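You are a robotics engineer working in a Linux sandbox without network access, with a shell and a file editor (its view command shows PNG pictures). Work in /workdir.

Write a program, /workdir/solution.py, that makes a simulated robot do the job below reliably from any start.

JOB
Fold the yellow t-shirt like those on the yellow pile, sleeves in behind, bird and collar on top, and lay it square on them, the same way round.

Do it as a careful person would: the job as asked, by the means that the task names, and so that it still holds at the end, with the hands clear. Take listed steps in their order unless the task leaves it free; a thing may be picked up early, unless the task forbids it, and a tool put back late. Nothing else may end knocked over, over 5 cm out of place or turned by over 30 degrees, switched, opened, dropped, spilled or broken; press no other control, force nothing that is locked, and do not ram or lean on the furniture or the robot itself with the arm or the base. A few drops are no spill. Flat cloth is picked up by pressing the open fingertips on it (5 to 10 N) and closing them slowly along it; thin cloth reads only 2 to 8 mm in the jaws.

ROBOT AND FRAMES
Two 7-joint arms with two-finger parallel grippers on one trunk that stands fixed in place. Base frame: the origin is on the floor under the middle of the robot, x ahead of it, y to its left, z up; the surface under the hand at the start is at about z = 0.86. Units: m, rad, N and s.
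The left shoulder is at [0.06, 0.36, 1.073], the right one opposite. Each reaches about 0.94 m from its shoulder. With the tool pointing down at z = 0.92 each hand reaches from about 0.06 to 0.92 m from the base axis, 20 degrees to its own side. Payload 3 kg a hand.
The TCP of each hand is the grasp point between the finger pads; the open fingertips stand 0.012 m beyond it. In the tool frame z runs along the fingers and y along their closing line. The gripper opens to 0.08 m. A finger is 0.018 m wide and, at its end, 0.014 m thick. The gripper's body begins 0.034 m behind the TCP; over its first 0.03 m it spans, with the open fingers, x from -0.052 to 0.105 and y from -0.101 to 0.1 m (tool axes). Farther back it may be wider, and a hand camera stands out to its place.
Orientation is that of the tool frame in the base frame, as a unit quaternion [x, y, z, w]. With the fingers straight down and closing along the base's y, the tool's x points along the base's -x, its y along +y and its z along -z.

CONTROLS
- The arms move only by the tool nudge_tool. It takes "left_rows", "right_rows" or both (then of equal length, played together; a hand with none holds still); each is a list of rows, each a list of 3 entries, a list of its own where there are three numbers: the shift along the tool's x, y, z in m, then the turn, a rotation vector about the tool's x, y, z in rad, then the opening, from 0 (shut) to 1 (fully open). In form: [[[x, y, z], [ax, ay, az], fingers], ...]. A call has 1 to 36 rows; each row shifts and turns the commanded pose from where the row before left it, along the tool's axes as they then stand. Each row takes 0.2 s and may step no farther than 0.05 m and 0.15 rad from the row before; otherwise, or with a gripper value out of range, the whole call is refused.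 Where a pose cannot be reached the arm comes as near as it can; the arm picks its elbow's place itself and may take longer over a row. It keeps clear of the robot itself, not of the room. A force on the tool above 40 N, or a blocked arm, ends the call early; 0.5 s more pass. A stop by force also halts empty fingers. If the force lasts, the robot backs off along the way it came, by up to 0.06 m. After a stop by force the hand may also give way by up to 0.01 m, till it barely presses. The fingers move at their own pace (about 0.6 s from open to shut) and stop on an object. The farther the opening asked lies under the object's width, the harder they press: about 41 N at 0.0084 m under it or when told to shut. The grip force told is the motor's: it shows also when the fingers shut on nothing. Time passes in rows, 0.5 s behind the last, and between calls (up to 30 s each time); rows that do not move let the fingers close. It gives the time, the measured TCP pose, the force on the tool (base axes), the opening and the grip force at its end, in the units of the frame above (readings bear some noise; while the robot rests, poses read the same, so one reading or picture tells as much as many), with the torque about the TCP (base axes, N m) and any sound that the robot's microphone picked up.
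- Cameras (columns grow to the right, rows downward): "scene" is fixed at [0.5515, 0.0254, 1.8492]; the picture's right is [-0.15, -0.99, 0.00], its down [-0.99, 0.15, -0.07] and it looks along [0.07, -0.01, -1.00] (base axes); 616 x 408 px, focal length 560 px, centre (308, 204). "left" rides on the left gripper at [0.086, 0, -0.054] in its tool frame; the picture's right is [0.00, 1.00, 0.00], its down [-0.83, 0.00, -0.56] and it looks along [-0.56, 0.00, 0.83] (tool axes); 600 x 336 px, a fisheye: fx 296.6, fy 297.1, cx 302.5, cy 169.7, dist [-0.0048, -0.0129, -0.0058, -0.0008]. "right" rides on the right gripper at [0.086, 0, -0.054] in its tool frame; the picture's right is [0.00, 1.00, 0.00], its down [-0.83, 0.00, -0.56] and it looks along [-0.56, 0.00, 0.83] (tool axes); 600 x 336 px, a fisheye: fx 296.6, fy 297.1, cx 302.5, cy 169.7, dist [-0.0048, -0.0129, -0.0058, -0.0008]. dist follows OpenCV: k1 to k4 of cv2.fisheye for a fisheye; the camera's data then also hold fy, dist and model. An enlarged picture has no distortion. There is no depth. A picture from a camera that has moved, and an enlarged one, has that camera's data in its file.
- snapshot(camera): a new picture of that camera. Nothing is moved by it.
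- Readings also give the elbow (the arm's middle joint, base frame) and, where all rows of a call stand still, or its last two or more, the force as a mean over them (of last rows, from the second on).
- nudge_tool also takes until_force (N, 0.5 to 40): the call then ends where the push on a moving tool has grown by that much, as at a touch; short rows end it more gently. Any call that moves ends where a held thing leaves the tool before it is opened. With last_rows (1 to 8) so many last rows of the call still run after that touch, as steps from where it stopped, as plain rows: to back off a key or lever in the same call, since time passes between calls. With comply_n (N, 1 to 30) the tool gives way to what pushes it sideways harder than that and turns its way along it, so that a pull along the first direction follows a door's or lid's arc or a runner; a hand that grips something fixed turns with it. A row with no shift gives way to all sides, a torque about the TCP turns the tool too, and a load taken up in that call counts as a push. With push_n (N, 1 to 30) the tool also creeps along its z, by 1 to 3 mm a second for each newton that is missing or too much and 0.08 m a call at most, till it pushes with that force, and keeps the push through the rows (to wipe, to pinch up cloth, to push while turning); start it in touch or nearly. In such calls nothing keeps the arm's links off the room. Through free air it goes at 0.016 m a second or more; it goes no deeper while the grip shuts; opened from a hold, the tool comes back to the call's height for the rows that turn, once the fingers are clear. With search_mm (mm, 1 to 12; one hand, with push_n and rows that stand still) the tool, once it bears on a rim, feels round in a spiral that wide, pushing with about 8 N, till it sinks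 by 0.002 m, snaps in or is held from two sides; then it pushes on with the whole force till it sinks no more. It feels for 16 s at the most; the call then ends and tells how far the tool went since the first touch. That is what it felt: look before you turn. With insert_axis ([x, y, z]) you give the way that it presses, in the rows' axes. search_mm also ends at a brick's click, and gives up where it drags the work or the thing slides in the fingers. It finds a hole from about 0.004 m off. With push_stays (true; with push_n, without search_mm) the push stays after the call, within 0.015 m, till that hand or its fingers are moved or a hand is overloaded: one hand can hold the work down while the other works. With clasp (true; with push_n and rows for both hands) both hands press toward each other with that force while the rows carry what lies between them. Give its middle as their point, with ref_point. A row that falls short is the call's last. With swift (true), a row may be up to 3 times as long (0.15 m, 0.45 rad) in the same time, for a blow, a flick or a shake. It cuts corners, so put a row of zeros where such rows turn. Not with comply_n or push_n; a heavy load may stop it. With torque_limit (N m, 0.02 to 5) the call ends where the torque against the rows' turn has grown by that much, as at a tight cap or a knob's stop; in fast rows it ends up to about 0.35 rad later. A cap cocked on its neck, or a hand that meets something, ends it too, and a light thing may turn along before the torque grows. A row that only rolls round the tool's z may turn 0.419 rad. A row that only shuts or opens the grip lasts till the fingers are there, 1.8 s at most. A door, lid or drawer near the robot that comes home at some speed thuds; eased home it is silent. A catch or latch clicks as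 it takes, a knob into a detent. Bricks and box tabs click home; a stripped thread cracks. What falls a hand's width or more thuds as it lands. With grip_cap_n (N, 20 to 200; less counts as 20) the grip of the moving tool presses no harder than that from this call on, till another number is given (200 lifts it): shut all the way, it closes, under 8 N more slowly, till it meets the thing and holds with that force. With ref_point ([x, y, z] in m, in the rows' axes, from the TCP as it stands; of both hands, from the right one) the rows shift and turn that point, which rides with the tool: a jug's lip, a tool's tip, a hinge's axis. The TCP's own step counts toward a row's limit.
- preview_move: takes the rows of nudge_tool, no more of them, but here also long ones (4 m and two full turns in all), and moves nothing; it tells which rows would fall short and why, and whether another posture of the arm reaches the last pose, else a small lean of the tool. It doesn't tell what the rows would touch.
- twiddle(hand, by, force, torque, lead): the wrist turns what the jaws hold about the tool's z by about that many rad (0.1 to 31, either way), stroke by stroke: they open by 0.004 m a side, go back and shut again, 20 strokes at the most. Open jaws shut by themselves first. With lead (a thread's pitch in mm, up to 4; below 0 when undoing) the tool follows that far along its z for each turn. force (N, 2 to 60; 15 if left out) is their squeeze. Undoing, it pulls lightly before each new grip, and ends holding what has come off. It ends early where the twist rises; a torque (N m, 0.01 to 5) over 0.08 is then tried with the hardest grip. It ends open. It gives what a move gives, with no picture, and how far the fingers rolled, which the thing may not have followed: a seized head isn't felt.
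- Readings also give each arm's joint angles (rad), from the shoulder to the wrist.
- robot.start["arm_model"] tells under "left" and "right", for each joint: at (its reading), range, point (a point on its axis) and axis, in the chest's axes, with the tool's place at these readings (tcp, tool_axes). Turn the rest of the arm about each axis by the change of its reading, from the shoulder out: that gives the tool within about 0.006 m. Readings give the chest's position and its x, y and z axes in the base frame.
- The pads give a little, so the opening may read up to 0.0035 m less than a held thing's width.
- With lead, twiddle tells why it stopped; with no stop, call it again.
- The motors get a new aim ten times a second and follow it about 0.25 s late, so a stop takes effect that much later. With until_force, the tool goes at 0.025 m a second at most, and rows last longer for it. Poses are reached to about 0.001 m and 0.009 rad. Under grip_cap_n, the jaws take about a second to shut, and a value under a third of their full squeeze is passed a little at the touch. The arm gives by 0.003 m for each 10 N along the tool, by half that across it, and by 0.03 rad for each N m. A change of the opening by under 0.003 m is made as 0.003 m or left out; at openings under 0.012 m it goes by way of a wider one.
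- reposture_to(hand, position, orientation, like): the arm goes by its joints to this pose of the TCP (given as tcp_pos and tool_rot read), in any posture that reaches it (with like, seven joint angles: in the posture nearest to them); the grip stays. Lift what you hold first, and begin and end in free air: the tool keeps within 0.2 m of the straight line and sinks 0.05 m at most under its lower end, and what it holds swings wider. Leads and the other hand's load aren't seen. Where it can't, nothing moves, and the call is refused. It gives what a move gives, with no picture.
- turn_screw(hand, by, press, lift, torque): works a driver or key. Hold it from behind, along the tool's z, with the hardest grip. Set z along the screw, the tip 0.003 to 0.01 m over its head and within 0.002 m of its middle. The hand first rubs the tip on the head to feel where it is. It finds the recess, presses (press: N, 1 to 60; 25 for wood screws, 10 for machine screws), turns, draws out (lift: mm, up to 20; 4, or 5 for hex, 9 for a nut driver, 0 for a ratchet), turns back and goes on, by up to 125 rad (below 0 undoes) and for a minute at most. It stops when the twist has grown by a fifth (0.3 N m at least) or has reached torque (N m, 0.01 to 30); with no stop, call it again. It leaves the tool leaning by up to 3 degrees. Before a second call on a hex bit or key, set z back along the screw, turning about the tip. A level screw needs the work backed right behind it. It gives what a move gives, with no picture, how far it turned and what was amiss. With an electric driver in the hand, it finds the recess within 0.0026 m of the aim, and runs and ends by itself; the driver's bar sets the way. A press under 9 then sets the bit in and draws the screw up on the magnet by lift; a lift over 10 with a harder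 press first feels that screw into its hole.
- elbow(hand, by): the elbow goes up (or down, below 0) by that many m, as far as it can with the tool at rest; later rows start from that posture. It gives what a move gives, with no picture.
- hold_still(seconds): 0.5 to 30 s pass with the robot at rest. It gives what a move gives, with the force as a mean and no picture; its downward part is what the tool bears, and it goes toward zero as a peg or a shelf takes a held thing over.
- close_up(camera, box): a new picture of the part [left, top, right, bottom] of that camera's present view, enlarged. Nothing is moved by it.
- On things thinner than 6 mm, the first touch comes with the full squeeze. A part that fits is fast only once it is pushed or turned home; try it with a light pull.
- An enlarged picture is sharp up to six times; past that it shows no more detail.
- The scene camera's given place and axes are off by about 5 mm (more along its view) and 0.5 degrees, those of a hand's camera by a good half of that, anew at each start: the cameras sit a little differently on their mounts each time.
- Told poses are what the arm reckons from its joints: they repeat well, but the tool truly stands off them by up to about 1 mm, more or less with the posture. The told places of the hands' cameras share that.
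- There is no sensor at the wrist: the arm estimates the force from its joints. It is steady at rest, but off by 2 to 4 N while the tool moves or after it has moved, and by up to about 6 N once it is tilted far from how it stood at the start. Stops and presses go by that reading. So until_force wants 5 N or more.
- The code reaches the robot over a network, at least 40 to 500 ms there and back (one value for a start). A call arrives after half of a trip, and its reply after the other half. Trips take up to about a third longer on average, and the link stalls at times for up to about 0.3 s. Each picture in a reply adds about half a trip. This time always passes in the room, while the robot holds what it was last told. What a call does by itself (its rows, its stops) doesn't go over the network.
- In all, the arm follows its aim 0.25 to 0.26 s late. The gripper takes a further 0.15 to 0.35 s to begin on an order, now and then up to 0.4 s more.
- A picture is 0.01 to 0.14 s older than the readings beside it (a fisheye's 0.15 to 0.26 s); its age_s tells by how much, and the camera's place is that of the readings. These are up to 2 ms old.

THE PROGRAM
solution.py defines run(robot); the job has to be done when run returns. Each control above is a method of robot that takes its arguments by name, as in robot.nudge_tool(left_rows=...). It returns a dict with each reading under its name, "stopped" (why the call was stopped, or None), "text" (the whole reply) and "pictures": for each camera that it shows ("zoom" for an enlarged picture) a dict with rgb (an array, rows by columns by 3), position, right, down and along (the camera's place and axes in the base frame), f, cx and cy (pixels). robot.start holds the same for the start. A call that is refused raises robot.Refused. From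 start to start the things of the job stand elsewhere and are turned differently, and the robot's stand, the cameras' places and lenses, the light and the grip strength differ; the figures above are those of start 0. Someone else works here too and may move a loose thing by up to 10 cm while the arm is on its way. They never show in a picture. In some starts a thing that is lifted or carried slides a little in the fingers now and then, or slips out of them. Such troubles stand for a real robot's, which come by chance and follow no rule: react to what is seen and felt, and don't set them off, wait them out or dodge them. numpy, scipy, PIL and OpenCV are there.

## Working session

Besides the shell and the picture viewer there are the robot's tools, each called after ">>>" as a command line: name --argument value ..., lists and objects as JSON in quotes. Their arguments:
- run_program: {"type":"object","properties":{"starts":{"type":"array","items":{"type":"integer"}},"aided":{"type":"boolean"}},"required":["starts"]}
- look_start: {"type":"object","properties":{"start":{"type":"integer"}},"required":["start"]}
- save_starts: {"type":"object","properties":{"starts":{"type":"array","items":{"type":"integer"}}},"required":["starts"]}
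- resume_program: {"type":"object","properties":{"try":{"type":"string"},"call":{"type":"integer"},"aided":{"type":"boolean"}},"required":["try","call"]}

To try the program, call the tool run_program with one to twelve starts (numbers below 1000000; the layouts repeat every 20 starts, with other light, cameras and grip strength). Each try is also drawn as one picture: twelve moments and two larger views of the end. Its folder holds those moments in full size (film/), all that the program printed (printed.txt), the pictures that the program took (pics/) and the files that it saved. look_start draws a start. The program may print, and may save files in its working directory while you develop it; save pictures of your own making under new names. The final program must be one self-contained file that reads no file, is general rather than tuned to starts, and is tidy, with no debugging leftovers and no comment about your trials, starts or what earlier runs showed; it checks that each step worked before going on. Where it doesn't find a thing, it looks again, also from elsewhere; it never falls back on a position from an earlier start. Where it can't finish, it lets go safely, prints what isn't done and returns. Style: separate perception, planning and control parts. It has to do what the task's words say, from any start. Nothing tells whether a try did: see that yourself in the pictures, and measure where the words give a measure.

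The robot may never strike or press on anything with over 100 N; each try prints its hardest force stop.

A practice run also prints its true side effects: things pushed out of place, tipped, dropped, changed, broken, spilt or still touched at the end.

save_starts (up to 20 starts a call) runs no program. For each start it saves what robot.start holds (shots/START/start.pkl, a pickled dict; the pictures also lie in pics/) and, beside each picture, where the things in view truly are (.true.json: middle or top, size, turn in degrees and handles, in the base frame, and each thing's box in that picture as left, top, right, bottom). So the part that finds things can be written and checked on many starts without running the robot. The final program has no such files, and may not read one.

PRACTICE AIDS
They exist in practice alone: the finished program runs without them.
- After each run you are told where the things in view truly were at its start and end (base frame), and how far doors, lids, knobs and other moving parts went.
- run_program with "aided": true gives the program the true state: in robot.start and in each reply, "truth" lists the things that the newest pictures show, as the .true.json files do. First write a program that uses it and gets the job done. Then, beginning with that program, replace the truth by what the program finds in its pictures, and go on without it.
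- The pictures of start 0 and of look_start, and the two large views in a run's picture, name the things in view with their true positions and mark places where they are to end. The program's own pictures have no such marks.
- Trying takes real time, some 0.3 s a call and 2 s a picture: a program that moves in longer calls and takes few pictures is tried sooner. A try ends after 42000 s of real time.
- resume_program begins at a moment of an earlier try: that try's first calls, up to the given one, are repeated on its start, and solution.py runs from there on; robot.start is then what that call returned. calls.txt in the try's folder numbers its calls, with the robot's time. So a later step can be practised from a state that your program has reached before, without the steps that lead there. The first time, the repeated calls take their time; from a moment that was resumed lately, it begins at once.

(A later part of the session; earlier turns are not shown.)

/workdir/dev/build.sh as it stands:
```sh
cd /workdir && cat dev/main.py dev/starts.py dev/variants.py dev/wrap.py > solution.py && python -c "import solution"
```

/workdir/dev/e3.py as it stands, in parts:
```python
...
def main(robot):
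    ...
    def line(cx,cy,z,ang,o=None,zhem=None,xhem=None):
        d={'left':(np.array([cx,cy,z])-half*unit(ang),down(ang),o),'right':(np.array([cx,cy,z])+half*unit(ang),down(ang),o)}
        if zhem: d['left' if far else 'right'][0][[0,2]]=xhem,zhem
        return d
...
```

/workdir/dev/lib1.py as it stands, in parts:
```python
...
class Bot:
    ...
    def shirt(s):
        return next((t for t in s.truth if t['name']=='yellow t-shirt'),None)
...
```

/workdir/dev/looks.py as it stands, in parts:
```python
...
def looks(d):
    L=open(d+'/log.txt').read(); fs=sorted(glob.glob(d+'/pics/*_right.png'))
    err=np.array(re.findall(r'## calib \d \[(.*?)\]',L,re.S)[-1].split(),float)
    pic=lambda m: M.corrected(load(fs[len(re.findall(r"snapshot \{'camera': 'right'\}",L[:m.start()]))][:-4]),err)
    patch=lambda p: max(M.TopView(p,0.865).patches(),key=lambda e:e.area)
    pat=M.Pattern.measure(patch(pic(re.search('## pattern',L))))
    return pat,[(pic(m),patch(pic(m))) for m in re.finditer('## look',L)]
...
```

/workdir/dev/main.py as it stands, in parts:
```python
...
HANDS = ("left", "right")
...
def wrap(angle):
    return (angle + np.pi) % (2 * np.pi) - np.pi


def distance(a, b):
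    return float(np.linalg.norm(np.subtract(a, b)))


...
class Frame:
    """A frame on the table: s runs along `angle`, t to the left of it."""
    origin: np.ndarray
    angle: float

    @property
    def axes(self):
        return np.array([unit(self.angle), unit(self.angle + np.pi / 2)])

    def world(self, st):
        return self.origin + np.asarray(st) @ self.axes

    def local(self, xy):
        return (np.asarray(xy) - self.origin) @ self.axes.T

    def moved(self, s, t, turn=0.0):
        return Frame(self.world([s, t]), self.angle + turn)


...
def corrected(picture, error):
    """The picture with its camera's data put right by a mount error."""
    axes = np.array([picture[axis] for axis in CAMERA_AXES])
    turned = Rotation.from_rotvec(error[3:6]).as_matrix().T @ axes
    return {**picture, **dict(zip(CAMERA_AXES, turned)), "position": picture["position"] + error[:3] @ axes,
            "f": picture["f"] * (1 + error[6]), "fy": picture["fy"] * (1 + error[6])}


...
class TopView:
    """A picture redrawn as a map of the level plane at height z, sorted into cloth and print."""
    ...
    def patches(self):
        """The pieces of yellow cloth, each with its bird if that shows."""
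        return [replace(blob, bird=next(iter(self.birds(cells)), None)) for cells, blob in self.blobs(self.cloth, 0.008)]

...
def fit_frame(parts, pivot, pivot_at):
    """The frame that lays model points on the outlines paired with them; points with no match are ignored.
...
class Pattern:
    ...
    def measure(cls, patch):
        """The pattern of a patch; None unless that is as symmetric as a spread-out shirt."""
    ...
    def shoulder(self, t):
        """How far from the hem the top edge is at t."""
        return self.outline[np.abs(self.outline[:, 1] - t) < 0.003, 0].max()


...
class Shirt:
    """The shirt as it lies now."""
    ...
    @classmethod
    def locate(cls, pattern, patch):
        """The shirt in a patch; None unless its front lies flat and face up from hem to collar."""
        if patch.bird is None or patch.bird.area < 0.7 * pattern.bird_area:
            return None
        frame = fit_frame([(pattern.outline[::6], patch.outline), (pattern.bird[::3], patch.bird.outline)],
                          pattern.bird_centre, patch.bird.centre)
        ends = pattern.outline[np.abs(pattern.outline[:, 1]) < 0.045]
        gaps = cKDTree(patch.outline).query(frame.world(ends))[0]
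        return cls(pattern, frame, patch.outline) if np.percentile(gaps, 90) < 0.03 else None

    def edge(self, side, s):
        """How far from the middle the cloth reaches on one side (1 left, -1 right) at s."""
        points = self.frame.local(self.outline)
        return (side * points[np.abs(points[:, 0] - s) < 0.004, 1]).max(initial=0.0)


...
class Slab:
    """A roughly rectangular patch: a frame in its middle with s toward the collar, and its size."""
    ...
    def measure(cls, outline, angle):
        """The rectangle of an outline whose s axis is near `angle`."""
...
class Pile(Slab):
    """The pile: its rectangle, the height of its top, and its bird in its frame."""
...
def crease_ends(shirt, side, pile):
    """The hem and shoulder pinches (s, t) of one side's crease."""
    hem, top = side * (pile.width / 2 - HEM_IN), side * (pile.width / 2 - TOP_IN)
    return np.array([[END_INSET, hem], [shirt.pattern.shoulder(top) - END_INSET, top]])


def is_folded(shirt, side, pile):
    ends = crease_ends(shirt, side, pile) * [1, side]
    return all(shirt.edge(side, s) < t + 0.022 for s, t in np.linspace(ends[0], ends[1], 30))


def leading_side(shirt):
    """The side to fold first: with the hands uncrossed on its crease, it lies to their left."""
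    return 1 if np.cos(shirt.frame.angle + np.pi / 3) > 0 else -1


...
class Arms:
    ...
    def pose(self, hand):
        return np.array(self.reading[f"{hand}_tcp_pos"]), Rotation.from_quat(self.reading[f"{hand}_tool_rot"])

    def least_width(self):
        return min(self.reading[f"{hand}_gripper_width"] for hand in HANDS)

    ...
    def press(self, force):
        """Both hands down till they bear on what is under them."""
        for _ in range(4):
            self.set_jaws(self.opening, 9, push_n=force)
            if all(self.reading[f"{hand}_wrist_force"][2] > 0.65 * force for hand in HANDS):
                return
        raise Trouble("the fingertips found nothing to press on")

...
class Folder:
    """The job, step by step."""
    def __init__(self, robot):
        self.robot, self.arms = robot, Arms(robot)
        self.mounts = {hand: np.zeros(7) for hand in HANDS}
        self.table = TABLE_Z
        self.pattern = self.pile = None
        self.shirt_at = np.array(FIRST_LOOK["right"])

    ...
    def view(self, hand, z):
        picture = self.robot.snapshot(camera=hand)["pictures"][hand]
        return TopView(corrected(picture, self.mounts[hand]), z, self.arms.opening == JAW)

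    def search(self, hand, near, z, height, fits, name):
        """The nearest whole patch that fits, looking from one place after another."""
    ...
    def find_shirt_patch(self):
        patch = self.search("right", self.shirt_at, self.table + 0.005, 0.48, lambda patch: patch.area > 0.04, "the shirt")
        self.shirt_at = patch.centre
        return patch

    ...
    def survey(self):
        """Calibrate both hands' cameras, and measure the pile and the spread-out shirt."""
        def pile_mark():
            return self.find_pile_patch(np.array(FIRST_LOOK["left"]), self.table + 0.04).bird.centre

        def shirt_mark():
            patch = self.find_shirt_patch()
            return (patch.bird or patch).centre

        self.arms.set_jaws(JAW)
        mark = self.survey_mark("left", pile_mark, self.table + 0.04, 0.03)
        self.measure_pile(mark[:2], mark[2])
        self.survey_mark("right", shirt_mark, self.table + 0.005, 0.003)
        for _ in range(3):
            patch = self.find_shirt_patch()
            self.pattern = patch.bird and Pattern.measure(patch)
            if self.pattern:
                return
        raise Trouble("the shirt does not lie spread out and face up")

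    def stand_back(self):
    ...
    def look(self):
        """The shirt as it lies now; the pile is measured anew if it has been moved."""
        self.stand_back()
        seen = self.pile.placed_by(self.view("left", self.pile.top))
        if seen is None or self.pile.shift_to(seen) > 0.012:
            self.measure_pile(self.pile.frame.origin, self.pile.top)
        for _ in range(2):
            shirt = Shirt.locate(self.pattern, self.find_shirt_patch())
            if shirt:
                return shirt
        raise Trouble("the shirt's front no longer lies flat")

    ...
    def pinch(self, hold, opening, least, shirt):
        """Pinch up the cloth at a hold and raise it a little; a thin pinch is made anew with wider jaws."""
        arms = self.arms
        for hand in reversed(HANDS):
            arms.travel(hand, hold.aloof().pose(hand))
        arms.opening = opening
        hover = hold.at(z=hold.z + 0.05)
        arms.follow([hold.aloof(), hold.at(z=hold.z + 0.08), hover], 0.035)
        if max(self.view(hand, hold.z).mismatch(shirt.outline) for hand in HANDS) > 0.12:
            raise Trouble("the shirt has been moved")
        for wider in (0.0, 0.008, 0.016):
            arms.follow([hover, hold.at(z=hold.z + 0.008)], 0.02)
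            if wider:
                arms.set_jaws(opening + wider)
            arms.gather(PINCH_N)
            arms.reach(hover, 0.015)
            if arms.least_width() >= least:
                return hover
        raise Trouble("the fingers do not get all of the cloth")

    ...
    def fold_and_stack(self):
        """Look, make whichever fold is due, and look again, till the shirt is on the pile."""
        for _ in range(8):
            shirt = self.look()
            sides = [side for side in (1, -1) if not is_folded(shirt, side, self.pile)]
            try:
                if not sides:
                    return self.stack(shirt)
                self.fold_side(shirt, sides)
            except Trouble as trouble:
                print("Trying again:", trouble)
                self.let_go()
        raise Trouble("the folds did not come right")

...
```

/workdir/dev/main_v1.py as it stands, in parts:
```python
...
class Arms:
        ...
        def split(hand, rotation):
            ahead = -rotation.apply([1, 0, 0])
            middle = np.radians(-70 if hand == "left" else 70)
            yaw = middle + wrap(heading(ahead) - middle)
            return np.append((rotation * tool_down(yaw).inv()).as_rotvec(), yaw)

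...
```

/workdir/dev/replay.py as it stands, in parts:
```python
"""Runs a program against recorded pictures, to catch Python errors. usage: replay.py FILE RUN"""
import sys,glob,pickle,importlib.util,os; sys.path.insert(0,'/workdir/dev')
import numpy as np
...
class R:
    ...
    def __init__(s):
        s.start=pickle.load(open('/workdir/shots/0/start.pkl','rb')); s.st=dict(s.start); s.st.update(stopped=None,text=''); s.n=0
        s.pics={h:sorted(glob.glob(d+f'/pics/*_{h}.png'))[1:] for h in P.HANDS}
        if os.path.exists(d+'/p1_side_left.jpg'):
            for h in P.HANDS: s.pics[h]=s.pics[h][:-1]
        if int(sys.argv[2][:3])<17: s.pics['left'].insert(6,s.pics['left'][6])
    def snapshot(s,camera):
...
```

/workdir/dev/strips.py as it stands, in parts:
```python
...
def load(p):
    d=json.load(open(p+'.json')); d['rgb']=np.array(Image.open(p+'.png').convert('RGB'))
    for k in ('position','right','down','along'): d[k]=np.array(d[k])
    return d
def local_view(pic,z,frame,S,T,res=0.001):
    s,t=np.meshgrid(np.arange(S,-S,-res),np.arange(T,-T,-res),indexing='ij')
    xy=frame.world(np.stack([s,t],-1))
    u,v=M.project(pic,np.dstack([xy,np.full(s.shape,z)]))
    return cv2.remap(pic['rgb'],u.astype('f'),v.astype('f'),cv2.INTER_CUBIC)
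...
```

View /tmp/m.png

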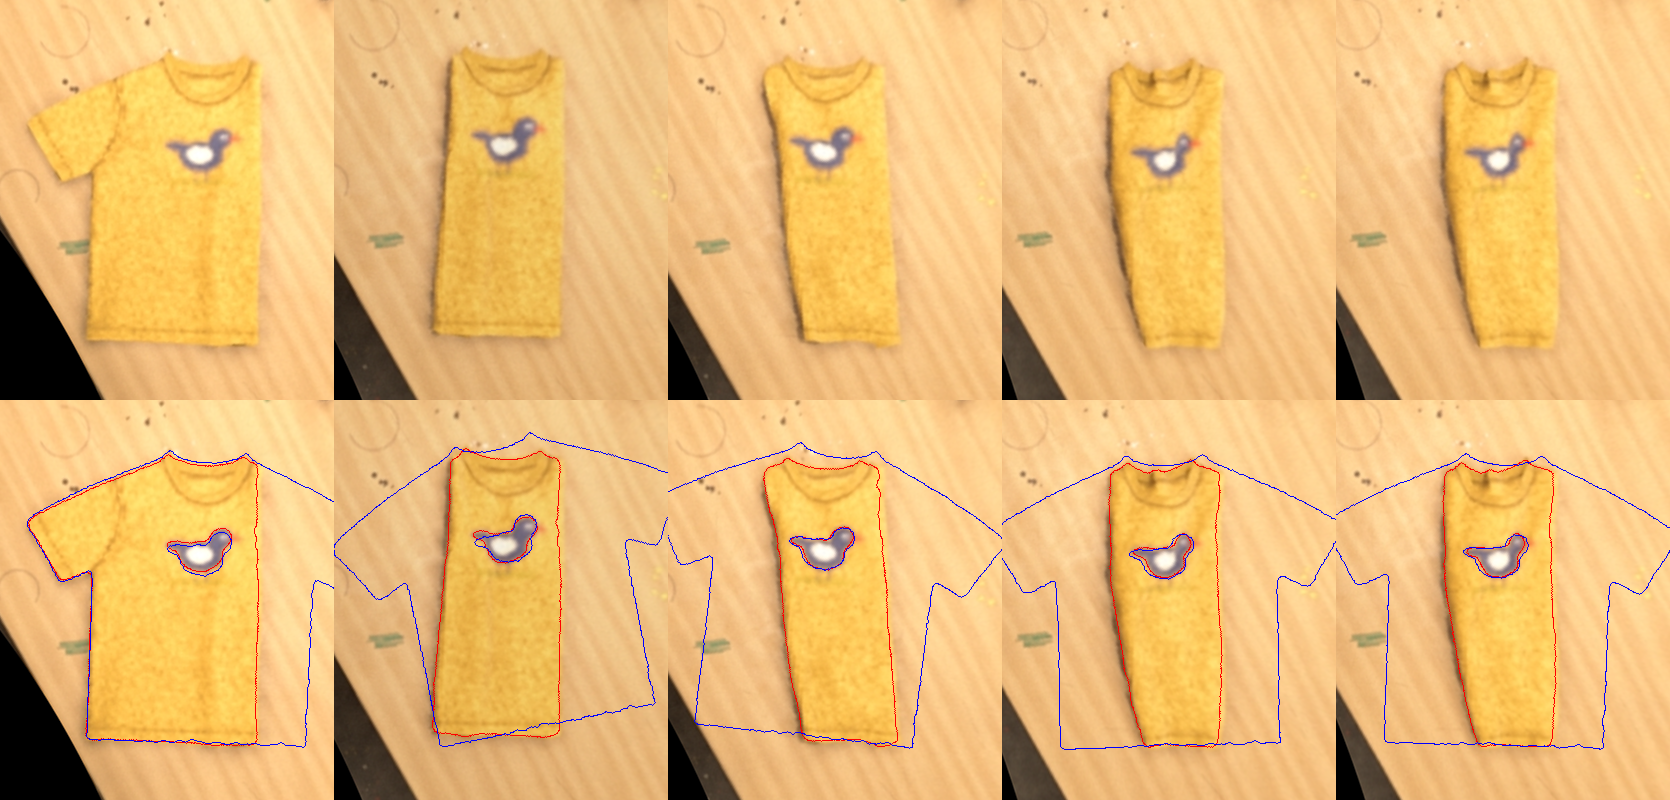

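```bash
cd /workdir; cat > dev/cachelooks.py <<'E'
import sys,glob,pickle; sys.path.insert(0,'dev')
from looks import looks
from multiprocessing import Pool
def one(d):
    try: pat,ls=looks(d); return d,pat,[pa for p,pa in ls]
    except Exception as e: print(d,repr(e)); return None
if __name__=='__main__':
    pickle.dump([r for r in Pool(2).map(one,sorted(glob.glob('runs/01[2-6]_start*')+glob.glob('runs/02*_start*'))) if r],open('dev/looks.pkl','wb'))
E
python dev/cachelooks.py
cat > dev/fittest.py <<'E'
import sys,pickle; sys.path.insert(0,'dev')
import numpy as np, main as M
from scipy.spatial import cKDTree
from scipy import optimize
from multiprocessing import Pool
D=pickle.load(open('dev/looks.pkl','rb'))
def model(pat,crease):
    pts=pat.outline[::6]
    if crease: pts=np.vstack([pts,*[np.linspace([0,t],[pat.shoulder(t),t],50) for t in (-0.074,0.074)]])
    return pts
def one(a):
    d,pat,pas=a; out=[]
    for k,pa in enumerate(pas):
        if pa.bird is None: continue
        r=[]
        for crease in (0,1):
            parts=[(model(pat,crease),pa.outline),(pat.bird[::3],pa.bird.outline)]
            f=M.fit_frame(parts,pat.bird_centre,pa.bird.centre); trees=[(p,cKDTree(o)) for p,o in parts]
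            def prof(ang):
                c=lambda p: sum(np.minimum(np.hypot(t.query(M.Frame(pa.bird.centre+p,ang).moved(*-pat.bird_centre).world(q))[0],0.002),0.01).sum() for q,t in trees)
                return optimize.minimize(c,[0,0],method='Nelder-Mead',options=dict(initial_simplex=[[0,0],[.004,0],[0,.004]],xatol=5e-4)).fun
            ref=M.Slab.measure(pa.outline,f.angle).frame.angle if k>=2 else f.angle
            r.append((f,M.wrap(f.angle-ref),min(prof(ref+x) for x in (-.3,-.25,-.2,-.15,-.1,.1,.15,.2,.25,.3))-prof(ref)))
        P=np.array([[0.02,.075],[0.02,-.075],[.31,.075],[.31,-.075]])
        out.append((d[5:],k,r[0][1],r[1][1],r[0][2],r[1][2],np.linalg.norm(r[0][0].world(P)-r[1][0].world(P),axis=1).max()))
    return out
if __name__=='__main__':
    R=sum(Pool(2).map(one,D),[])
    for k in (0,1,2):
        A=np.array([r[2:] for r in R if r[1]==k]); print(k,len(A),'angle err old,new; margin old,new; shift'); print(np.round(np.percentile(A,[0,10,50,90,100],axis=0),4))
    for r in R:
        if r[1]>2 or r[5]<0.1: print(r[0],r[1],np.round(r[2:],3))
E
python - <<'E'
import numpy as np; np.set_printoptions(suppress=True)
E
sed -i 's/^D=pickle/np.set_printoptions(suppress=True); D=pickle/' dev/fittest.py; time python dev/fittest.py
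```

```text
0 72 angle err old,new; margin old,new; shift
[[0.     0.     1.1087 1.1133 0.    ]
 [0.     0.     1.1202 1.1289 0.    ]
 [0.     0.     1.1418 1.1536 0.    ]
 [0.     0.     1.1587 1.1704 0.0005]
 [0.     0.     1.179  1.1871 0.0008]]
1 71 angle err old,new; margin old,new; shift
[[0.     0.     0.4279 0.4448 0.0006]
 [0.     0.     0.4925 0.6127 0.0012]
 [0.     0.     0.5698 0.7294 0.0019]
 [0.     0.     0.6144 0.814  0.0026]
 [0.     0.     0.6324 0.8652 0.0036]]
2 71 angle err old,new; margin old,new; shift
[[-0.0468 -0.0392 -0.0146  0.0634  0.0009]
 [-0.032  -0.0282  0.0181  0.1427  0.0021]
 [-0.0028  0.0033  0.0385  0.3047  0.0051]
 [ 0.0253  0.0233  0.0685  0.4329  0.0109]
 [ 0.2344  0.0366  0.075   0.4876  0.0646]]
012_start40 2 [0.022 0.037 0.018 0.063 0.003]
015_start101 3 [ 0.262  0.028 -0.023  0.168  0.057]
015_start117 2 [ 0.035 -0.038  0.01   0.081  0.019]
022_start1001 3 [-0.213 -0.036 -0.095  0.002  0.038]
022_start1001 4 [-0.054 -0.142 -0.027 -0.144  0.018]
022_start1001 5 [-0.112 -0.144 -0.034 -0.157  0.006]
022_start1001 6 [-0.112 -0.143 -0.036 -0.157  0.005]
022_start1001 7 [-0.108 -0.142 -0.032 -0.152  0.006]
real	0m39.662s
user	1m2.734s
sys	0m0.096s
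```

```bash
cd /workdir; cat > dev/fittest2.py <<'E'
import sys,pickle; sys.path.insert(0,'dev')
import numpy as np, main as M
from scipy.spatial import cKDTree
from scipy import optimize
from multiprocessing import Pool
np.set_printoptions(suppress=True,linewidth=150); D=pickle.load(open('dev/looks.pkl','rb'))
def cre(pat): return np.vstack([np.linspace([0,t],[pat.shoulder(t),t],50) for t in (-0.074,0.074)])
def one(a):
    d,pat,pas=a; out=[]
    if len(pas)<3: return []
    f1=M.Shirt.locate(pat,pas[1]).frame; prev=f1.local(pas[1].outline); pa=pas[2]
    r=[]
    for pts in (pat.outline[::6],np.vstack([pat.outline[::6],cre(pat)]),prev[::6],np.vstack([prev[::6],cre(pat)]),prev[::6].clip([-1,-0.075],[1,0.075])):
        parts=[(pts,pa.outline),(pat.bird[::3],pa.bird.outline)]
        f=M.fit_frame(parts,pat.bird_centre,pa.bird.centre); trees=[(p,cKDTree(o)) for p,o in parts]
        def prof(ang):
            c=lambda p: sum(np.minimum(np.hypot(t.query(M.Frame(pa.bird.centre+p,ang).moved(*-pat.bird_centre).world(q))[0],0.002),0.01).sum() for q,t in trees)
            return optimize.minimize(c,[0,0],method='Nelder-Mead',options=dict(initial_simplex=[[0,0],[.004,0],[0,.004]],xatol=5e-4)).fun
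        ref=M.Slab.measure(pa.outline,f.angle).frame.angle
        sh=M.Shirt(pat,f,pa.outline)
        worst=max(sh.edge(sd,s)-t for sd in (1,-1) for s,t in np.linspace([0.02,0.077],[0.31,0.071],30))
        r.append((M.wrap(f.angle-ref),min(prof(ref+x) for x in (-.3,-.25,-.2,-.15,.15,.2,.25,.3))-prof(f.angle),worst))
    return [(d[5:],np.array(r))]
if __name__=='__main__':
    R=sum(Pool(2).map(one,D),[]); A=np.array([r[1] for r in R])
    print('columns: old, creases, previous, previous+creases, previous clipped')
    for i,n in enumerate(('angle','margin','worst overhang')): print(n); print(np.round(np.percentile(A[...,i],[0,10,50,90,100],axis=0),4))
E
python dev/fittest2.py
```

```text
columns: old, creases, previous, previous+creases, previous clipped
angle
[[-0.0468 -0.0392 -0.0298 -0.0195 -0.0296]
 [-0.032  -0.0282 -0.0099 -0.013  -0.0192]
 [-0.0028  0.0033  0.0019 -0.0008  0.0035]
 [ 0.0253  0.0233  0.0127  0.0143  0.019 ]
 [ 0.2344  0.0366  0.0401  0.0426  0.045 ]]
margin
[[0.0054 0.2076 0.118  0.2367 0.3177]
 [0.0544 0.3616 0.2289 0.5481 0.4595]
 [0.0894 0.4605 0.3263 0.6841 0.6364]
 [0.1253 0.5633 0.3713 0.8085 0.726 ]
 [0.1414 0.6279 0.4107 0.891  0.7681]]
worst overhang
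[[-0.      0.0014 -0.0064 -0.0035  0.0018]
 [ 0.0029  0.0022 -0.0008 -0.0006  0.003 ]
 [ 0.0064  0.0043  0.0045  0.0033  0.0046]
 [ 0.0099  0.0064  0.0078  0.0063  0.0062]
 [ 0.0592  0.0114  0.0124  0.0104  0.0094]]
```

```bash
cd /workdir; grep -A1 REFUSED runs/022_start1028/log.txt | cut -c1-330; python - <<'E'
s=open('dev/main.py').read()
def rep(a,b):
    global s
    assert s.count(a)==1,a
    s=s.replace(a,b)
rep('''    def locate(cls, pattern, patch):
        """The shirt in a patch; None unless its front lies flat and face up from hem to collar."""
        if patch.bird is None or patch.bird.area < 0.7 * pattern.bird_area:
            return None
        frame = fit_frame([(pattern.outline[::6], patch.outline), (pattern.bird[::3], patch.bird.outline)],
''','''    def locate(cls, pattern, shape, patch):
        """The shirt, last seen in this shape, in a patch; None unless its front lies flat from hem to collar."""
        if patch.bird is None or patch.bird.area < 0.7 * pattern.bird_area:
            return None
        frame = fit_frame([(shape[::6], patch.outline), (pattern.bird[::3], patch.bird.outline)],
''')
rep('''    def edge(self, side, s):
        """How far from the middle the cloth reaches on one side (1 left, -1 right) at s."""
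        points = self.frame.local(self.outline)
        return (side * points[np.abs(points[:, 0] - s) < 0.004, 1]).max(initial=0.0)
''','''    @property
    def shape(self):
        return self.frame.local(self.outline)

    def edge(self, side, s):
        """How far from the middle the cloth reaches on one side (1 left, -1 right) at s."""
        along, across = self.shape.T
        return (side * across[np.abs(along - s) < 0.004]).max(initial=0.0)
''')
rep(s[s.index('def is_folded'):s.index('def leading_side')],'''def open_sides(shirt, pile):
    """The sides that still reach beyond their creases; none once the strip is about as narrow as the pile."""
    stations, creases = np.linspace(*crease_ends(shirt, 1, pile), 30).T
    edges = {side: np.array([shirt.edge(side, s) for s in stations]) for side in (1, -1)}
    if (edges[1] + edges[-1]).max() < pile.width + 0.016:
        return []
    return [side for side, edge in edges.items() if (edge > creases + 0.022).any()]


''')
rep('''            sides = [side for side in (1, -1) if not is_folded(shirt, side, self.pile)]
''','''            sides = open_sides(shirt, self.pile)
''')
rep('''        self.pattern = self.pile = None
''','''        self.pattern = self.shape = self.pile = None
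''')
rep('''            if self.pattern:
                return
''','''            if self.pattern:
                self.shape = self.pattern.outline
                return
''')
rep('''            shirt = Shirt.locate(self.pattern, self.find_shirt_patch())
            if shirt:
''','''            shirt = Shirt.locate(self.pattern, self.shape, self.find_shirt_patch())
            if shirt:
                self.shape = shirt.shape
''')
rep('for hand in HANDS) > 0.12:','for hand in HANDS) > 0.2:')
open('dev/main.py','w').write(s)
E
cat > dev/seqtest.py <<'E'
import sys,pickle; sys.path.insert(0,'dev')
import numpy as np, main as M, main_v4 as O
from multiprocessing import Pool
D=pickle.load(open('dev/looks.pkl','rb'))
pile=M.Pile(None,0.172,0.158,0.905,None,None,0)
def one(a):
    d,pat,pas=a; shape=pat.outline; out=[]; sh_=[]
    for k,pa in enumerate(pas[:4]):
        sh=M.Shirt.locate(pat,shape,pa); shape=sh.shape; out.append(len(M.open_sides(sh,pile)))
        P=np.array([[0.02,.075],[0.02,-.075],[.31,.075],[.31,-.075]])
        if k<2: sh_.append(np.linalg.norm(O.Shirt.locate(pat,pa).frame.world(P)-sh.frame.world(P),axis=1).max())
    return d[5:],out,max(sh_)
if __name__=='__main__':
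    R=Pool(2).map(one,D); print(len(R),'shift',np.percentile([r[2] for r in R],[50,90,100])); print([r[:2] for r in R if r[1]!=[2,1,0]])
E
python dev/seqtest.py; grep '## look' runs/015_start101/log.txt | cut -c1-160
```

```text
## REFUSED reposture_to right [0.5410, -0.1803, 1.2779] it found no way there; nothing moved
60 hold_still {'seconds': 0.5} real=1421 t=96.6 l [0.5539, 0.3201, 1.1779] Fz1.3 w0.0354 r [0.632, -0.3126, 1.0724] Fz2.3 w0.0354
--
## REFUSED reposture_to right [0.5410, -0.1803, 1.2779] it found no way there; nothing moved
64 hold_still {'seconds': 0.5} real=1439 t=102.5 l [0.5539, 0.3202, 1.1778] Fz0.9 w0.0801 r [0.5405, -0.1798, 1.2783] Fz2.5 w0.0795
72 shift [0.00040956 0.00066998 0.00109964]
[('015_start101', [2, 1, 0, 0]), ('016_start122', [2]), ('022_start1001', [2, 1, 0, 0])]
## look Frame(origin=array([ 0.8163, -0.1761]), angle=-3.1253) [[132, 132, 133, 213, 139], [132, 133, 133, 213, 140]]
## look Frame(origin=array([ 0.5316, -0.2774]), angle=1.0385) [[133, 133, 134, 211, 133], [80, 78, 77, 74, 70]]
## look Frame(origin=array([ 0.5242, -0.2697]), angle=1.0226) [[77, 80, 76, 76, 79], [81, 78, 76, 73, 71]]
## look Frame(origin=array([ 0.5168, -0.2781]), angle=1.0208) [[74, 84, 75, 78, 80], [75, 78, 76, 73, 71]]
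```

```bash
cd /workdir; python - <<'E'
import glob,re,numpy as np
G=[];Lk=[];MM=[];P=[];none=0
for d in sorted(glob.glob('runs/01[3-6]_start*')+glob.glob('runs/02*_start*')):
    L=open(d+'/log.txt').read(); i=L.rfind('## strip')
    if i<0: continue
    Lk+=[float(x) for x in re.findall(r'## placed_by \(.*, (\S+)\)',L[:i])]
    g=re.findall(r'## placed_by (?:None|\(.*, (\S+)\))',L[i:])[:2]
    if not any(g): none+=1
    else: G.append(min(float(x) for x in g if x))
    if '1001' not in d: MM+=[float(x) for x in re.findall(r'## mismatch (\S+)',L)]
    P.append([float(x) for m in re.findall(r'## pinched (\S+)/(\S+)',L)[:3] for x in m])
print('glimpse',len(G),none,np.percentile(G,[50,90,100])); print('look',np.percentile(Lk,[50,90,100])); print('mismatch',np.percentile(MM,[50,90,99,100]))
print(np.percentile(P,[0,10,50,90,100],axis=0))
E
python dev/replay.py dev/main.py 016_start120; sed -i 's/int(sys.argv\[2\]\[:3\])<17/int(sys.argv[2][:3])<17/' dev/replay.py; python dev/replay.py dev/main.py 022_start1052; cat dev/ends.py; python -m pyflakes dev/main.py 2>&1 | head
```

```text
glimpse 58 1 [0.0038 0.0053 0.0065]
look [0.0011  0.00238 0.0033 ]
mismatch [0.       0.0007   0.015753 0.0559  ]
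[[2.8  3.   2.1  2.2  2.2  3.4 ]
 [3.   3.1  2.98 2.9  5.38 5.3 ]
 [3.4  3.5  3.4  3.2  6.6  6.5 ]
 [3.92 3.8  3.72 3.7  7.42 7.12]
 [4.2  4.   4.2  4.1  8.7  7.4 ]]
Done: the shirt lies folded on the pile.
calls 64
Done: the shirt lies folded on the pile.
calls 64
import sys,glob,re,ast; sys.path.insert(0,'dev')
import numpy as np, cv2, json
import main as M
from strips import load, local_view
ims=[]
only=[int(a) for a in sys.argv[2:]]
for d in sorted(glob.glob(f'runs/{sys.argv[1]}_start*'),key=lambda d:int(d.split('start')[1])):
    L=open(d+'/log.txt').read()
    if '## end' not in L or (only and int(d.split('start')[1]) not in only): continue
    n=int(d.split('start')[1])%20
    T=json.load(open(glob.glob(f'shots/{n}/pics/*left.true.json')[0]))['things']+json.load(open(glob.glob(f'shots/{n}/pics/*scene.true.json')[0]))['things']
    pl=max([x for x in T if x['name'].startswith('folded')],key=lambda x:x['centre'][2])
    fr=M.Frame(np.array(pl['centre'][:2]),np.radians(pl['yaw']+90))
    cal=np.array(re.search(r'## calib \d \[(.*?)\]',L)[1].split(),float)
    for k,m in enumerate(re.finditer('## end',L)):
        f=sorted(glob.glob(d+'/pics/*_left.png'))[L[:m.start()].count("snapshot {'camera': 'left'}")][:-4]
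        im=local_view(M.corrected(load(f),cal),0.925,fr,0.12,0.12,0.0009)[...,::-1].copy()
        c=im.shape[0]/2
        for a,b,col in ((0.089,0.0815,(255,255,255)),(0.114,0.1065,(0,0,255))): cv2.rectangle(im,(int(c-b/0.0009),int(c-a/0.0009)),(int(c+b/0.0009),int(c+a/0.0009)),col,1)
        cv2.putText(im,d.split('_')[1]+' pat'*k,(2,12),0,0.45,(255,255,0),1)
        sides=[cv2.resize(cv2.imread(d+f'/p{k+1}_side_{h}.jpg')[::-1,::-1][30:180,140:465],(im.shape[1],123),interpolation=cv2.INTER_AREA) for h in ('left','right')]
        ims.append(np.vstack([im]+sides))
cols=min(6,len(ims))
while len(ims)%cols: ims.append(np.zeros_like(ims[0]))
cv2.imwrite('/tmp/m.png',np.vstack([np.hstack(ims[i:i+cols]) for i in range(0,len(ims),cols)]))
python3.13: No module named pyflakes
```

```bash
cd /workdir; python - <<'E'
import sys,glob,re; sys.path.insert(0,'dev')
import numpy as np, cv2, main as M
from strips import load, local_view
d='runs/022_start1052'; L=open(d+'/log.txt').read()
cal=np.array(re.search(r'## calib \d \[(.*?)\]',L)[1].split(),float)
fs=sorted(glob.glob(d+'/pics/*_left.png')); rs=sorted(glob.glob(d+'/pics/*_right.png'))
fr=M.Frame(np.array([0.582,0.321]),np.radians(8))
ims=[]
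for f in (fs[-2],fs[-4]):
    im=local_view(M.corrected(load(f[:-4]),cal),0.92,fr,0.11,0.12,0.0005)[...,::-1].copy()
    for t in np.arange(-0.1,0.101,0.01): cv2.line(im,(int((0.12-t)/0.0005),0),(int((0.12-t)/0.0005),14 if abs(t)%0.05>1e-3 and abs(abs(t)%0.05-0.05)>1e-3 else 28),(255,255,255),1)
    cv2.rectangle(im,(int((0.12-0.0815)/0.0005),int((0.11-0.089)/0.0005)),(int((0.12+0.0815)/0.0005),int((0.11+0.089)/0.0005)),(255,255,255),1)
    ims.append(im)
top=np.hstack(ims)
bot=np.hstack([cv2.imread(fs[-5])[:,60:540],cv2.imread(rs[-2])[:,60:540]])
cv2.imwrite('/tmp/m.png',np.vstack([top,bot]))
E
```

```text
(no output)
```

View /tmp/m.png

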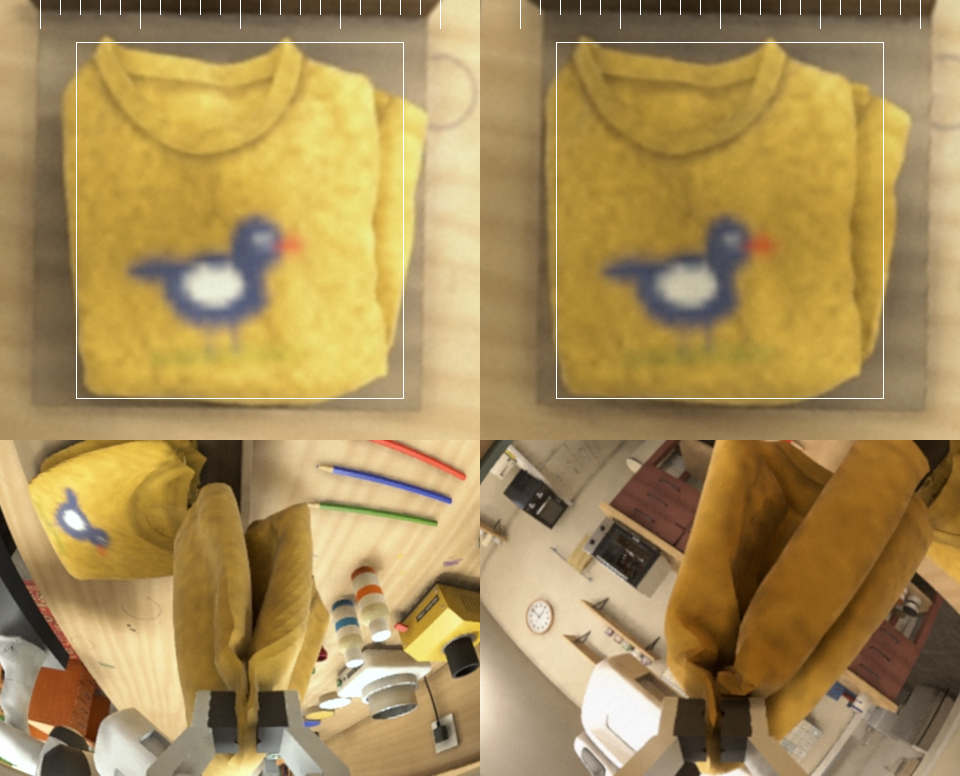

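```bash
cd /workdir; cat dev/endtab.py; ls -d runs/*_start* | cut -c6-8 | uniq -c | tr '\n' ' '; for b in 011 012 013 014 015 016; do f=$(ls -d runs/${b}_start* | head -1); echo $b $(grep -h '^HEM_IN\|^SLACK\|^EDGE_INSET\|^CREASE_IN' $f/solution.py | cut -d'#' -f1); done; for b in 013 014 015; do python dev/endtab.py $b | cut -c1-200; done
```

```text
import sys,glob,re,ast,json; sys.path.insert(0,'dev')
import numpy as np, main as M
R=[]
for run in sys.argv[1:]:
  for d in sorted(glob.glob(f'runs/{run}_start*'),key=lambda d:int(d.split('start')[1])):
    L=open(d+'/log.txt').read()
    if '## end' not in L or 'TRUTH' not in L: continue
    n=int(d.split('start')[1])%20
    T=json.load(open(glob.glob(f'shots/{n}/pics/*left.true.json')[0]))['things']+json.load(open(glob.glob(f'shots/{n}/pics/*scene.true.json')[0]))['things']
    pl=max([x for x in T if x['name'].startswith('folded')],key=lambda x:x['centre'][2])
    fr=M.Frame(np.array(pl['centre'][:2]),np.radians(pl['yaw']+90))
    i=L.rfind('## pinched')
    tr=lambda s:[ast.literal_eval(l.strip()[6:]) for l in s.split('\n') if 'TRUTH' in l]
    before=tr(L[:i])[-1]; end=tr(L[i:])[-1]
    c=np.array(before['corners'])[:,:2]; nk=np.array(before['neck'][:2]); oc=np.array(before['own_corners'])[:,:2]
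    o=np.argsort(np.linalg.norm(c-nk,axis=1)); top,hem=c[o[:2]],c[o[2:]]
    sf=M.Frame(hem.mean(0),M.heading(top.mean(0)-hem.mean(0)))
    tt=np.sort(sf.local(top)[:,1])[::-1]-sf.local(nk)[1]; ht=np.sort(sf.local(hem)[:,1])[::-1]; flap=np.abs(ht-sf.local(oc[:2])[:,1])
    ec=fr.local(np.array(end['corners'])[:,:2]); en=fr.local(end['neck'][:2])
    o=np.argsort(-ec[:,0]); et=np.sort(ec[o[:2],1])[::-1]; ew=np.sort(ec[o[2:],1])[::-1]
    mm=lambda a:' '.join('%4d'%round(1000*x) for x in np.ravel(a))
    A=n in (0,2,3,4,5,7,9,10,15,16,19)
    print(d[5:].replace('_start',' ').ljust(7),'A' if A else 'T','strip top from neck',mm(tt),'hem w',mm([ht[0]-ht[1]]),'flaps',mm(flap),'| end neck',mm(en),'top',mm(et),'waist',mm(ew),'s',mm([ec[o[2:],0].mean()]))
    R.append([A,*tt,ht[0]-ht[1],*flap,*en,*et,*ew])
R=np.array(R)
for A in (1,0): print('AT'[1-A],'mean',mm(R[R[:,0]==A,1:].mean(0)),'\n  sd  ',mm(R[R[:,0]==A,1:].std(0)))
      1 002       1 003       4 004       5 005       6 006      12 007      10 008       8 009      10 010      12 011      12 012      12 013      12 014      12 015      12 016      12 022 011 EDGE_INSET = 0.015
012 EDGE_INSET = 0.015
013 EDGE_INSET = 0.015
014 EDGE_INSET = 0.015 HEM_IN, TOP_IN = 0.009, 0.011 SLACK = 0.0
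015 EDGE_INSET = 0.015 HEM_IN, TOP_IN = 0.003, 0.010 SLACK, TOE_IN = 0.018, 0.27
016 EDGE_INSET = 0.015 HEM_IN, TOP_IN = 0.002, 0.008 SLACK, TOE_IN = 0.024, 0.2
013 60  A strip top from neck   65  -73 hem w  167 flaps   37   46 | end neck   76    7 top   80  -79 waist   73  -75 s  -87
013 61  T strip top from neck   66  -75 hem w  159 flaps   43   41 | end neck   86    8 top   97  -78 waist   71  -80 s  -85
013 62  A strip top from neck   69  -65 hem w  161 flaps   49   47 | end neck   77    2 top   89  -82 waist   73  -69 s  -85
013 64  A strip top from neck   65  -71 hem w  159 flaps   40   50 | end neck   75   -1 top   80  -76 waist   75  -72 s  -86
013 65  A strip top from neck   65  -75 hem w  151 flaps   50   48 | end neck   75    5 top   76  -74 waist   71  -66 s  -86
013 66  T strip top from neck   67  -74 hem w  159 flaps   40   42 | end neck   75    3 top   84  -78 waist   74  -72 s  -82
013 67  A strip top from neck   64  -74 hem w  149 flaps   51   41 | end neck   78    6 top   84  -81 waist   67  -62 s  -88
013 70  A strip top from neck   65  -47 hem w  160 flaps   45   45 | end neck   79   -1 top   85  -76 waist   71  -76 s  -84
013 72  T strip top from neck   45  -69 hem w  159 flaps   48   49 | end neck   81   21 top  100  -89 waist   68  -62 s  -86
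013 73  T strip top from neck   65  -71 hem w  158 flaps   40   43 | end neck   75   10 top   88  -77 waist   70  -78 s  -82
013 74  T strip top from neck   68  -69 hem w  156 flaps   40   52 | end neck   84    4 top   85  -80 waist   72  -71 s  -83
013 77  T strip top from neck   67  -67 hem w  165 flaps   40   50 | end neck   82   -4 top   78  -89 waist   73  -66 s  -84
A mean   65  -68  158   45   46   77    3   82  -78   72  -70 
  sd      2   10    6    5    3    2    3    4    3    2    5
T mean   63  -71  159   42   46   81    7   89  -82   71  -71 
  sd      8    3    3    3    4    4    8    8    5    2    6
014 80  A strip top from neck   60  -61 hem w  140 flaps   57   51 | end neck   81   -1 top   83  -83 waist   60  -67 s  -84
014 81  T strip top from neck   64  -71 hem w  144 flaps   50   50 | end neck   81   18 top   96  -72 waist   77  -65 s  -82
014 82  A strip top from neck   66  -61 hem w  138 flaps   58   41 | end neck   74   10 top   83  -65 waist   64  -66 s  -84
014 85  A strip top from neck   67  -67 hem w  145 flaps   53   41 | end neck   77   -7 top   76  -77 waist   70  -65 s  -81
014 87  A strip top from neck   67  -62 hem w  142 flaps   50   40 | end neck   81  -12 top   70 -100 waist   72  -63 s  -83
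014 88  T strip top from neck   64  -75 hem w  145 flaps   50   50 | end neck   79    6 top   75  -82 waist   78  -64 s  -82
014 91  T strip top from neck   45  -67 hem w  138 flaps   50   51 | end neck   87    7 top   91  -78 waist   66  -57 s  -86
014 92  T strip top from neck   67  -72 hem w  138 flaps   42   50 | end neck   78    9 top   82  -82 waist   69  -65 s  -83
014 93  T strip top from neck   46  -67 hem w  149 flaps   50   50 | end neck   75   12 top   88  -78 waist   74  -60 s  -86
014 95  A strip top from neck   73  -45 hem w  148 flaps   48   42 | end neck   83   10 top   95  -75 waist   79  -72 s  -82
014 96  A strip top from neck   63  -61 hem w  138 flaps   56   51 | end neck   81    0 top   73  -81 waist   60  -68 s  -77
014 97  T strip top from neck   67  -72 hem w  145 flaps   49   50 | end neck   83   13 top   87  -77 waist   61  -71 s  -83
A mean   66  -60  142   54   44   79    0   80  -80   68  -67 
  sd      4    7    4    4    5    3    8    8   10    7    3
T mean   59  -71  143   49   50   80   11   87  -78   71  -64 
  sd     10    3    4    3    1    4    4    7    3    6    4
015 101 T strip top from neck   66  -80 hem w  165 flaps   34   41 | end neck   73   19 top   91  -64 waist   72  -74 s  -89
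015 102 A strip top from neck   66  -76 hem w  150 flaps   39   52 | end neck   75    6 top   89  -85 waist   69  -69 s  -86
015 103 A strip top from neck   65  -76 hem w  147 flaps   49   44 | end neck   75   -3 top   76  -79 waist   68  -67 s  -88
015 104 A strip top from neck   66  -55 hem w  150 flaps   41   43 | end neck   79    0 top   85  -71 waist   70  -68 s  -81
015 106 T strip top from neck   66  -68 hem w  164 flaps   39   48 | end neck   85    4 top   89  -81 waist   79  -59 s  -83
015 107 A strip top from neck   73  -62 hem w  163 flaps   39   45 | end neck   77    0 top   87  -84 waist   71  -77 s  -84
015 109 A strip top from neck   66  -63 hem w  151 flaps   50   44 | end neck   74    4 top   85  -70 waist   67  -70 s  -83
015 112 T strip top from neck   63  -74 hem w  148 flaps   44   42 | end neck   76   -1 top   82  -77 waist   79  -68 s  -83
015 113 T strip top from neck   66  -67 hem w  150 flaps   46   41 | end neck   80   -7 top   71  -80 waist   73  -65 s  -82
015 115 A strip top from neck   67  -72 hem w  156 flaps   38   35 | end neck   75    8 top   84  -91 waist   76  -71 s  -89
015 117 T strip top from neck   66  -67 hem w  154 flaps   40   49 | end neck   87    5 top   80  -70 waist   74  -63 s  -81
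015 118 T strip top from neck   73  -71 hem w  151 flaps   42   39 | end neck   80    7 top   99  -76 waist   79  -75 s  -81
A mean   67  -67  153   43   44   76    3   84  -80   70  -70 
  sd      3    7    5    5    5    2    4    4    7    3    3
T mean   67  -71  155   41   43   80    5   85  -75   76  -67 
  sd      3    5    7    4    4    5    8    9    6    3    6
```

```bash
cd /workdir; sed -i 's/^HEM_IN, TOP_IN = 0.002, 0.008/HEM_IN, TOP_IN = 0.005, 0.008/' dev/main.py; cp dev/main.py solution.py; cp dev/main.py dev/main_v5.py; python dev/replay.py solution.py 022_start1039
cat > dev/final.py <<'E'
"""Measures and end sheet of clean-build runs, by replaying their pictures. usage: final.py BATCH"""
import sys,glob,json,pickle,io,contextlib; sys.path.insert(0,'/workdir/dev')
import numpy as np, cv2, main as M
from scipy.spatial.transform import Rotation
from strips import load, local_view
from multiprocessing import Pool
class R:
    class Refused(Exception): pass
    def __init__(s,d):
        s.start=pickle.load(open('/workdir/shots/0/start.pkl','rb')); s.st=dict(s.start,stopped=None,text='')
        s.pics={h:sorted(glob.glob(d+f'/pics/*_{h}.png'))[1:] for h in M.HANDS}
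    def snapshot(s,camera):
        L=s.pics[camera]; f=L.pop(0) if len(L)>1 else L[0]
        return {**s.st,'pictures':{camera:load(f[:-4])}}
    def reposture_to(s,hand,position,orientation,like):
        s.st[hand+'_tcp_pos']=position; s.st[hand+'_tool_rot']=orientation; return dict(s.st)
    def nudge_tool(s,push_n=0,**kw):
        for h in M.HANDS:
            p=np.array(s.st[h+'_tcp_pos']); r=Rotation.from_quat(s.st[h+'_tool_rot'])
            for a,b,c in kw.get(h+'_rows') or []: p=p+r.apply(a); r=r*Rotation.from_rotvec(b); s.st[h+'_gripper_width']=max(0.006,c*0.08)
            s.st[h+'_tcp_pos']=p.tolist(); s.st[h+'_tool_rot']=r.as_quat().tolist(); s.st[h+'_wrist_force']=[0,0,push_n]
        return dict(s.st)
def one(d):
    n=int(d.split('start')[1])%20; f=M.Folder(R(d)); txt=[d[9:]]
    try:
        f.survey(); old=f.look; last=[]
        f.look=lambda: last.append(old()) or last[-1]
        with contextlib.redirect_stdout(io.StringIO()): f.fold_and_stack()
        txt.append('pile %.0fx%.0f looks %d strip %s'%(1000*f.pile.length,1000*f.pile.width,len(last),[round(1000*(last[-1].edge(1,s)+last[-1].edge(-1,s))) for s in (0.02,0.17,0.31)]))
    except Exception as e: txt.append(repr(e))
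    T=json.load(open(f'shots/{n}/pics/000_left.true.json'))['things']+json.load(open(f'shots/{n}/pics/000_scene.true.json'))['things']
    pl=max([x for x in T if x['name'].startswith('folded')],key=lambda x:x['centre'][2]); fr=M.Frame(np.array(pl['centre'][:2]),np.radians(pl['yaw']+90))
    P=[M.corrected(load(p[:-4]),f.mounts['left']) for p in sorted(glob.glob(d+'/pics/*_left.png'))[-3:]]
    pk=[min(M.TopView(p,0.925).patches(),key=lambda e:M.distance(e.centre,fr.origin)) for p in P]
    own=M.Slab.measure(pk[2].outline,fr.angle); st=fr.local(pk[2].outline); o=own.frame.local(pk[2].outline)
    over=np.r_[st[:,0].max()-0.089,-st[:,0].min()-0.089,fr.local(pk[1].outline)[:,1].max()-0.0815,-fr.local(pk[0].outline)[:,1].min()-0.0815]
    txt.append('| size %.0fx%.0f turn %.0f° over pile (collar,fold,left,right) %s beyond own %.0f bird %s'%(1000*np.ptp(o[:,0]),1000*np.ptp(o[:,1]),np.degrees(M.wrap(own.frame.angle-fr.angle)),np.int32(np.round(1000*over)),1000*(np.abs(o)-[own.length/2,own.width/2]).max(),pk[2].bird and np.int32(np.round(1000*fr.local(pk[2].bird.centre)))))
    im=local_view(P[2],0.925,fr,0.12,0.12,0.0009)[...,::-1].copy(); c=im.shape[0]/2
    for a,b,col in ((0.089,0.0815,(255,255,255)),(0.114,0.1065,(0,0,255))): cv2.rectangle(im,(int(c-b/0.0009),int(c-a/0.0009)),(int(c+b/0.0009),int(c+a/0.0009)),col,1)
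    cv2.putText(im,d.split('_')[1],(2,12),0,0.45,(255,255,0),1)
    half=im.shape[1]//2; rims=np.hstack([local_view(P[1],0.925,fr,0.12,0.12,0.0009)[:,:half],local_view(P[0],0.925,fr,0.12,0.12,0.0009)[:,half:]])[...,::-1]
    return ' '.join(txt),np.vstack([im,rims])
if __name__=='__main__':
    out=Pool(2).map(one,sorted(glob.glob(f'runs/{sys.argv[1]}_start*'),key=lambda d:int(d.split('start')[1])))
    print('\n'.join(o[0] for o in out)); ims=[o[1] for o in out]; cols=min(6,len(ims))
    while len(ims)%cols: ims.append(np.zeros_like(ims[0]))
    cv2.imwrite('/tmp/m.png',np.vstack([np.hstack(ims[i:i+cols]) for i in range(0,len(ims),cols)]))
E
```

```text
Done: the shirt lies folded on the pile.
calls 64
```

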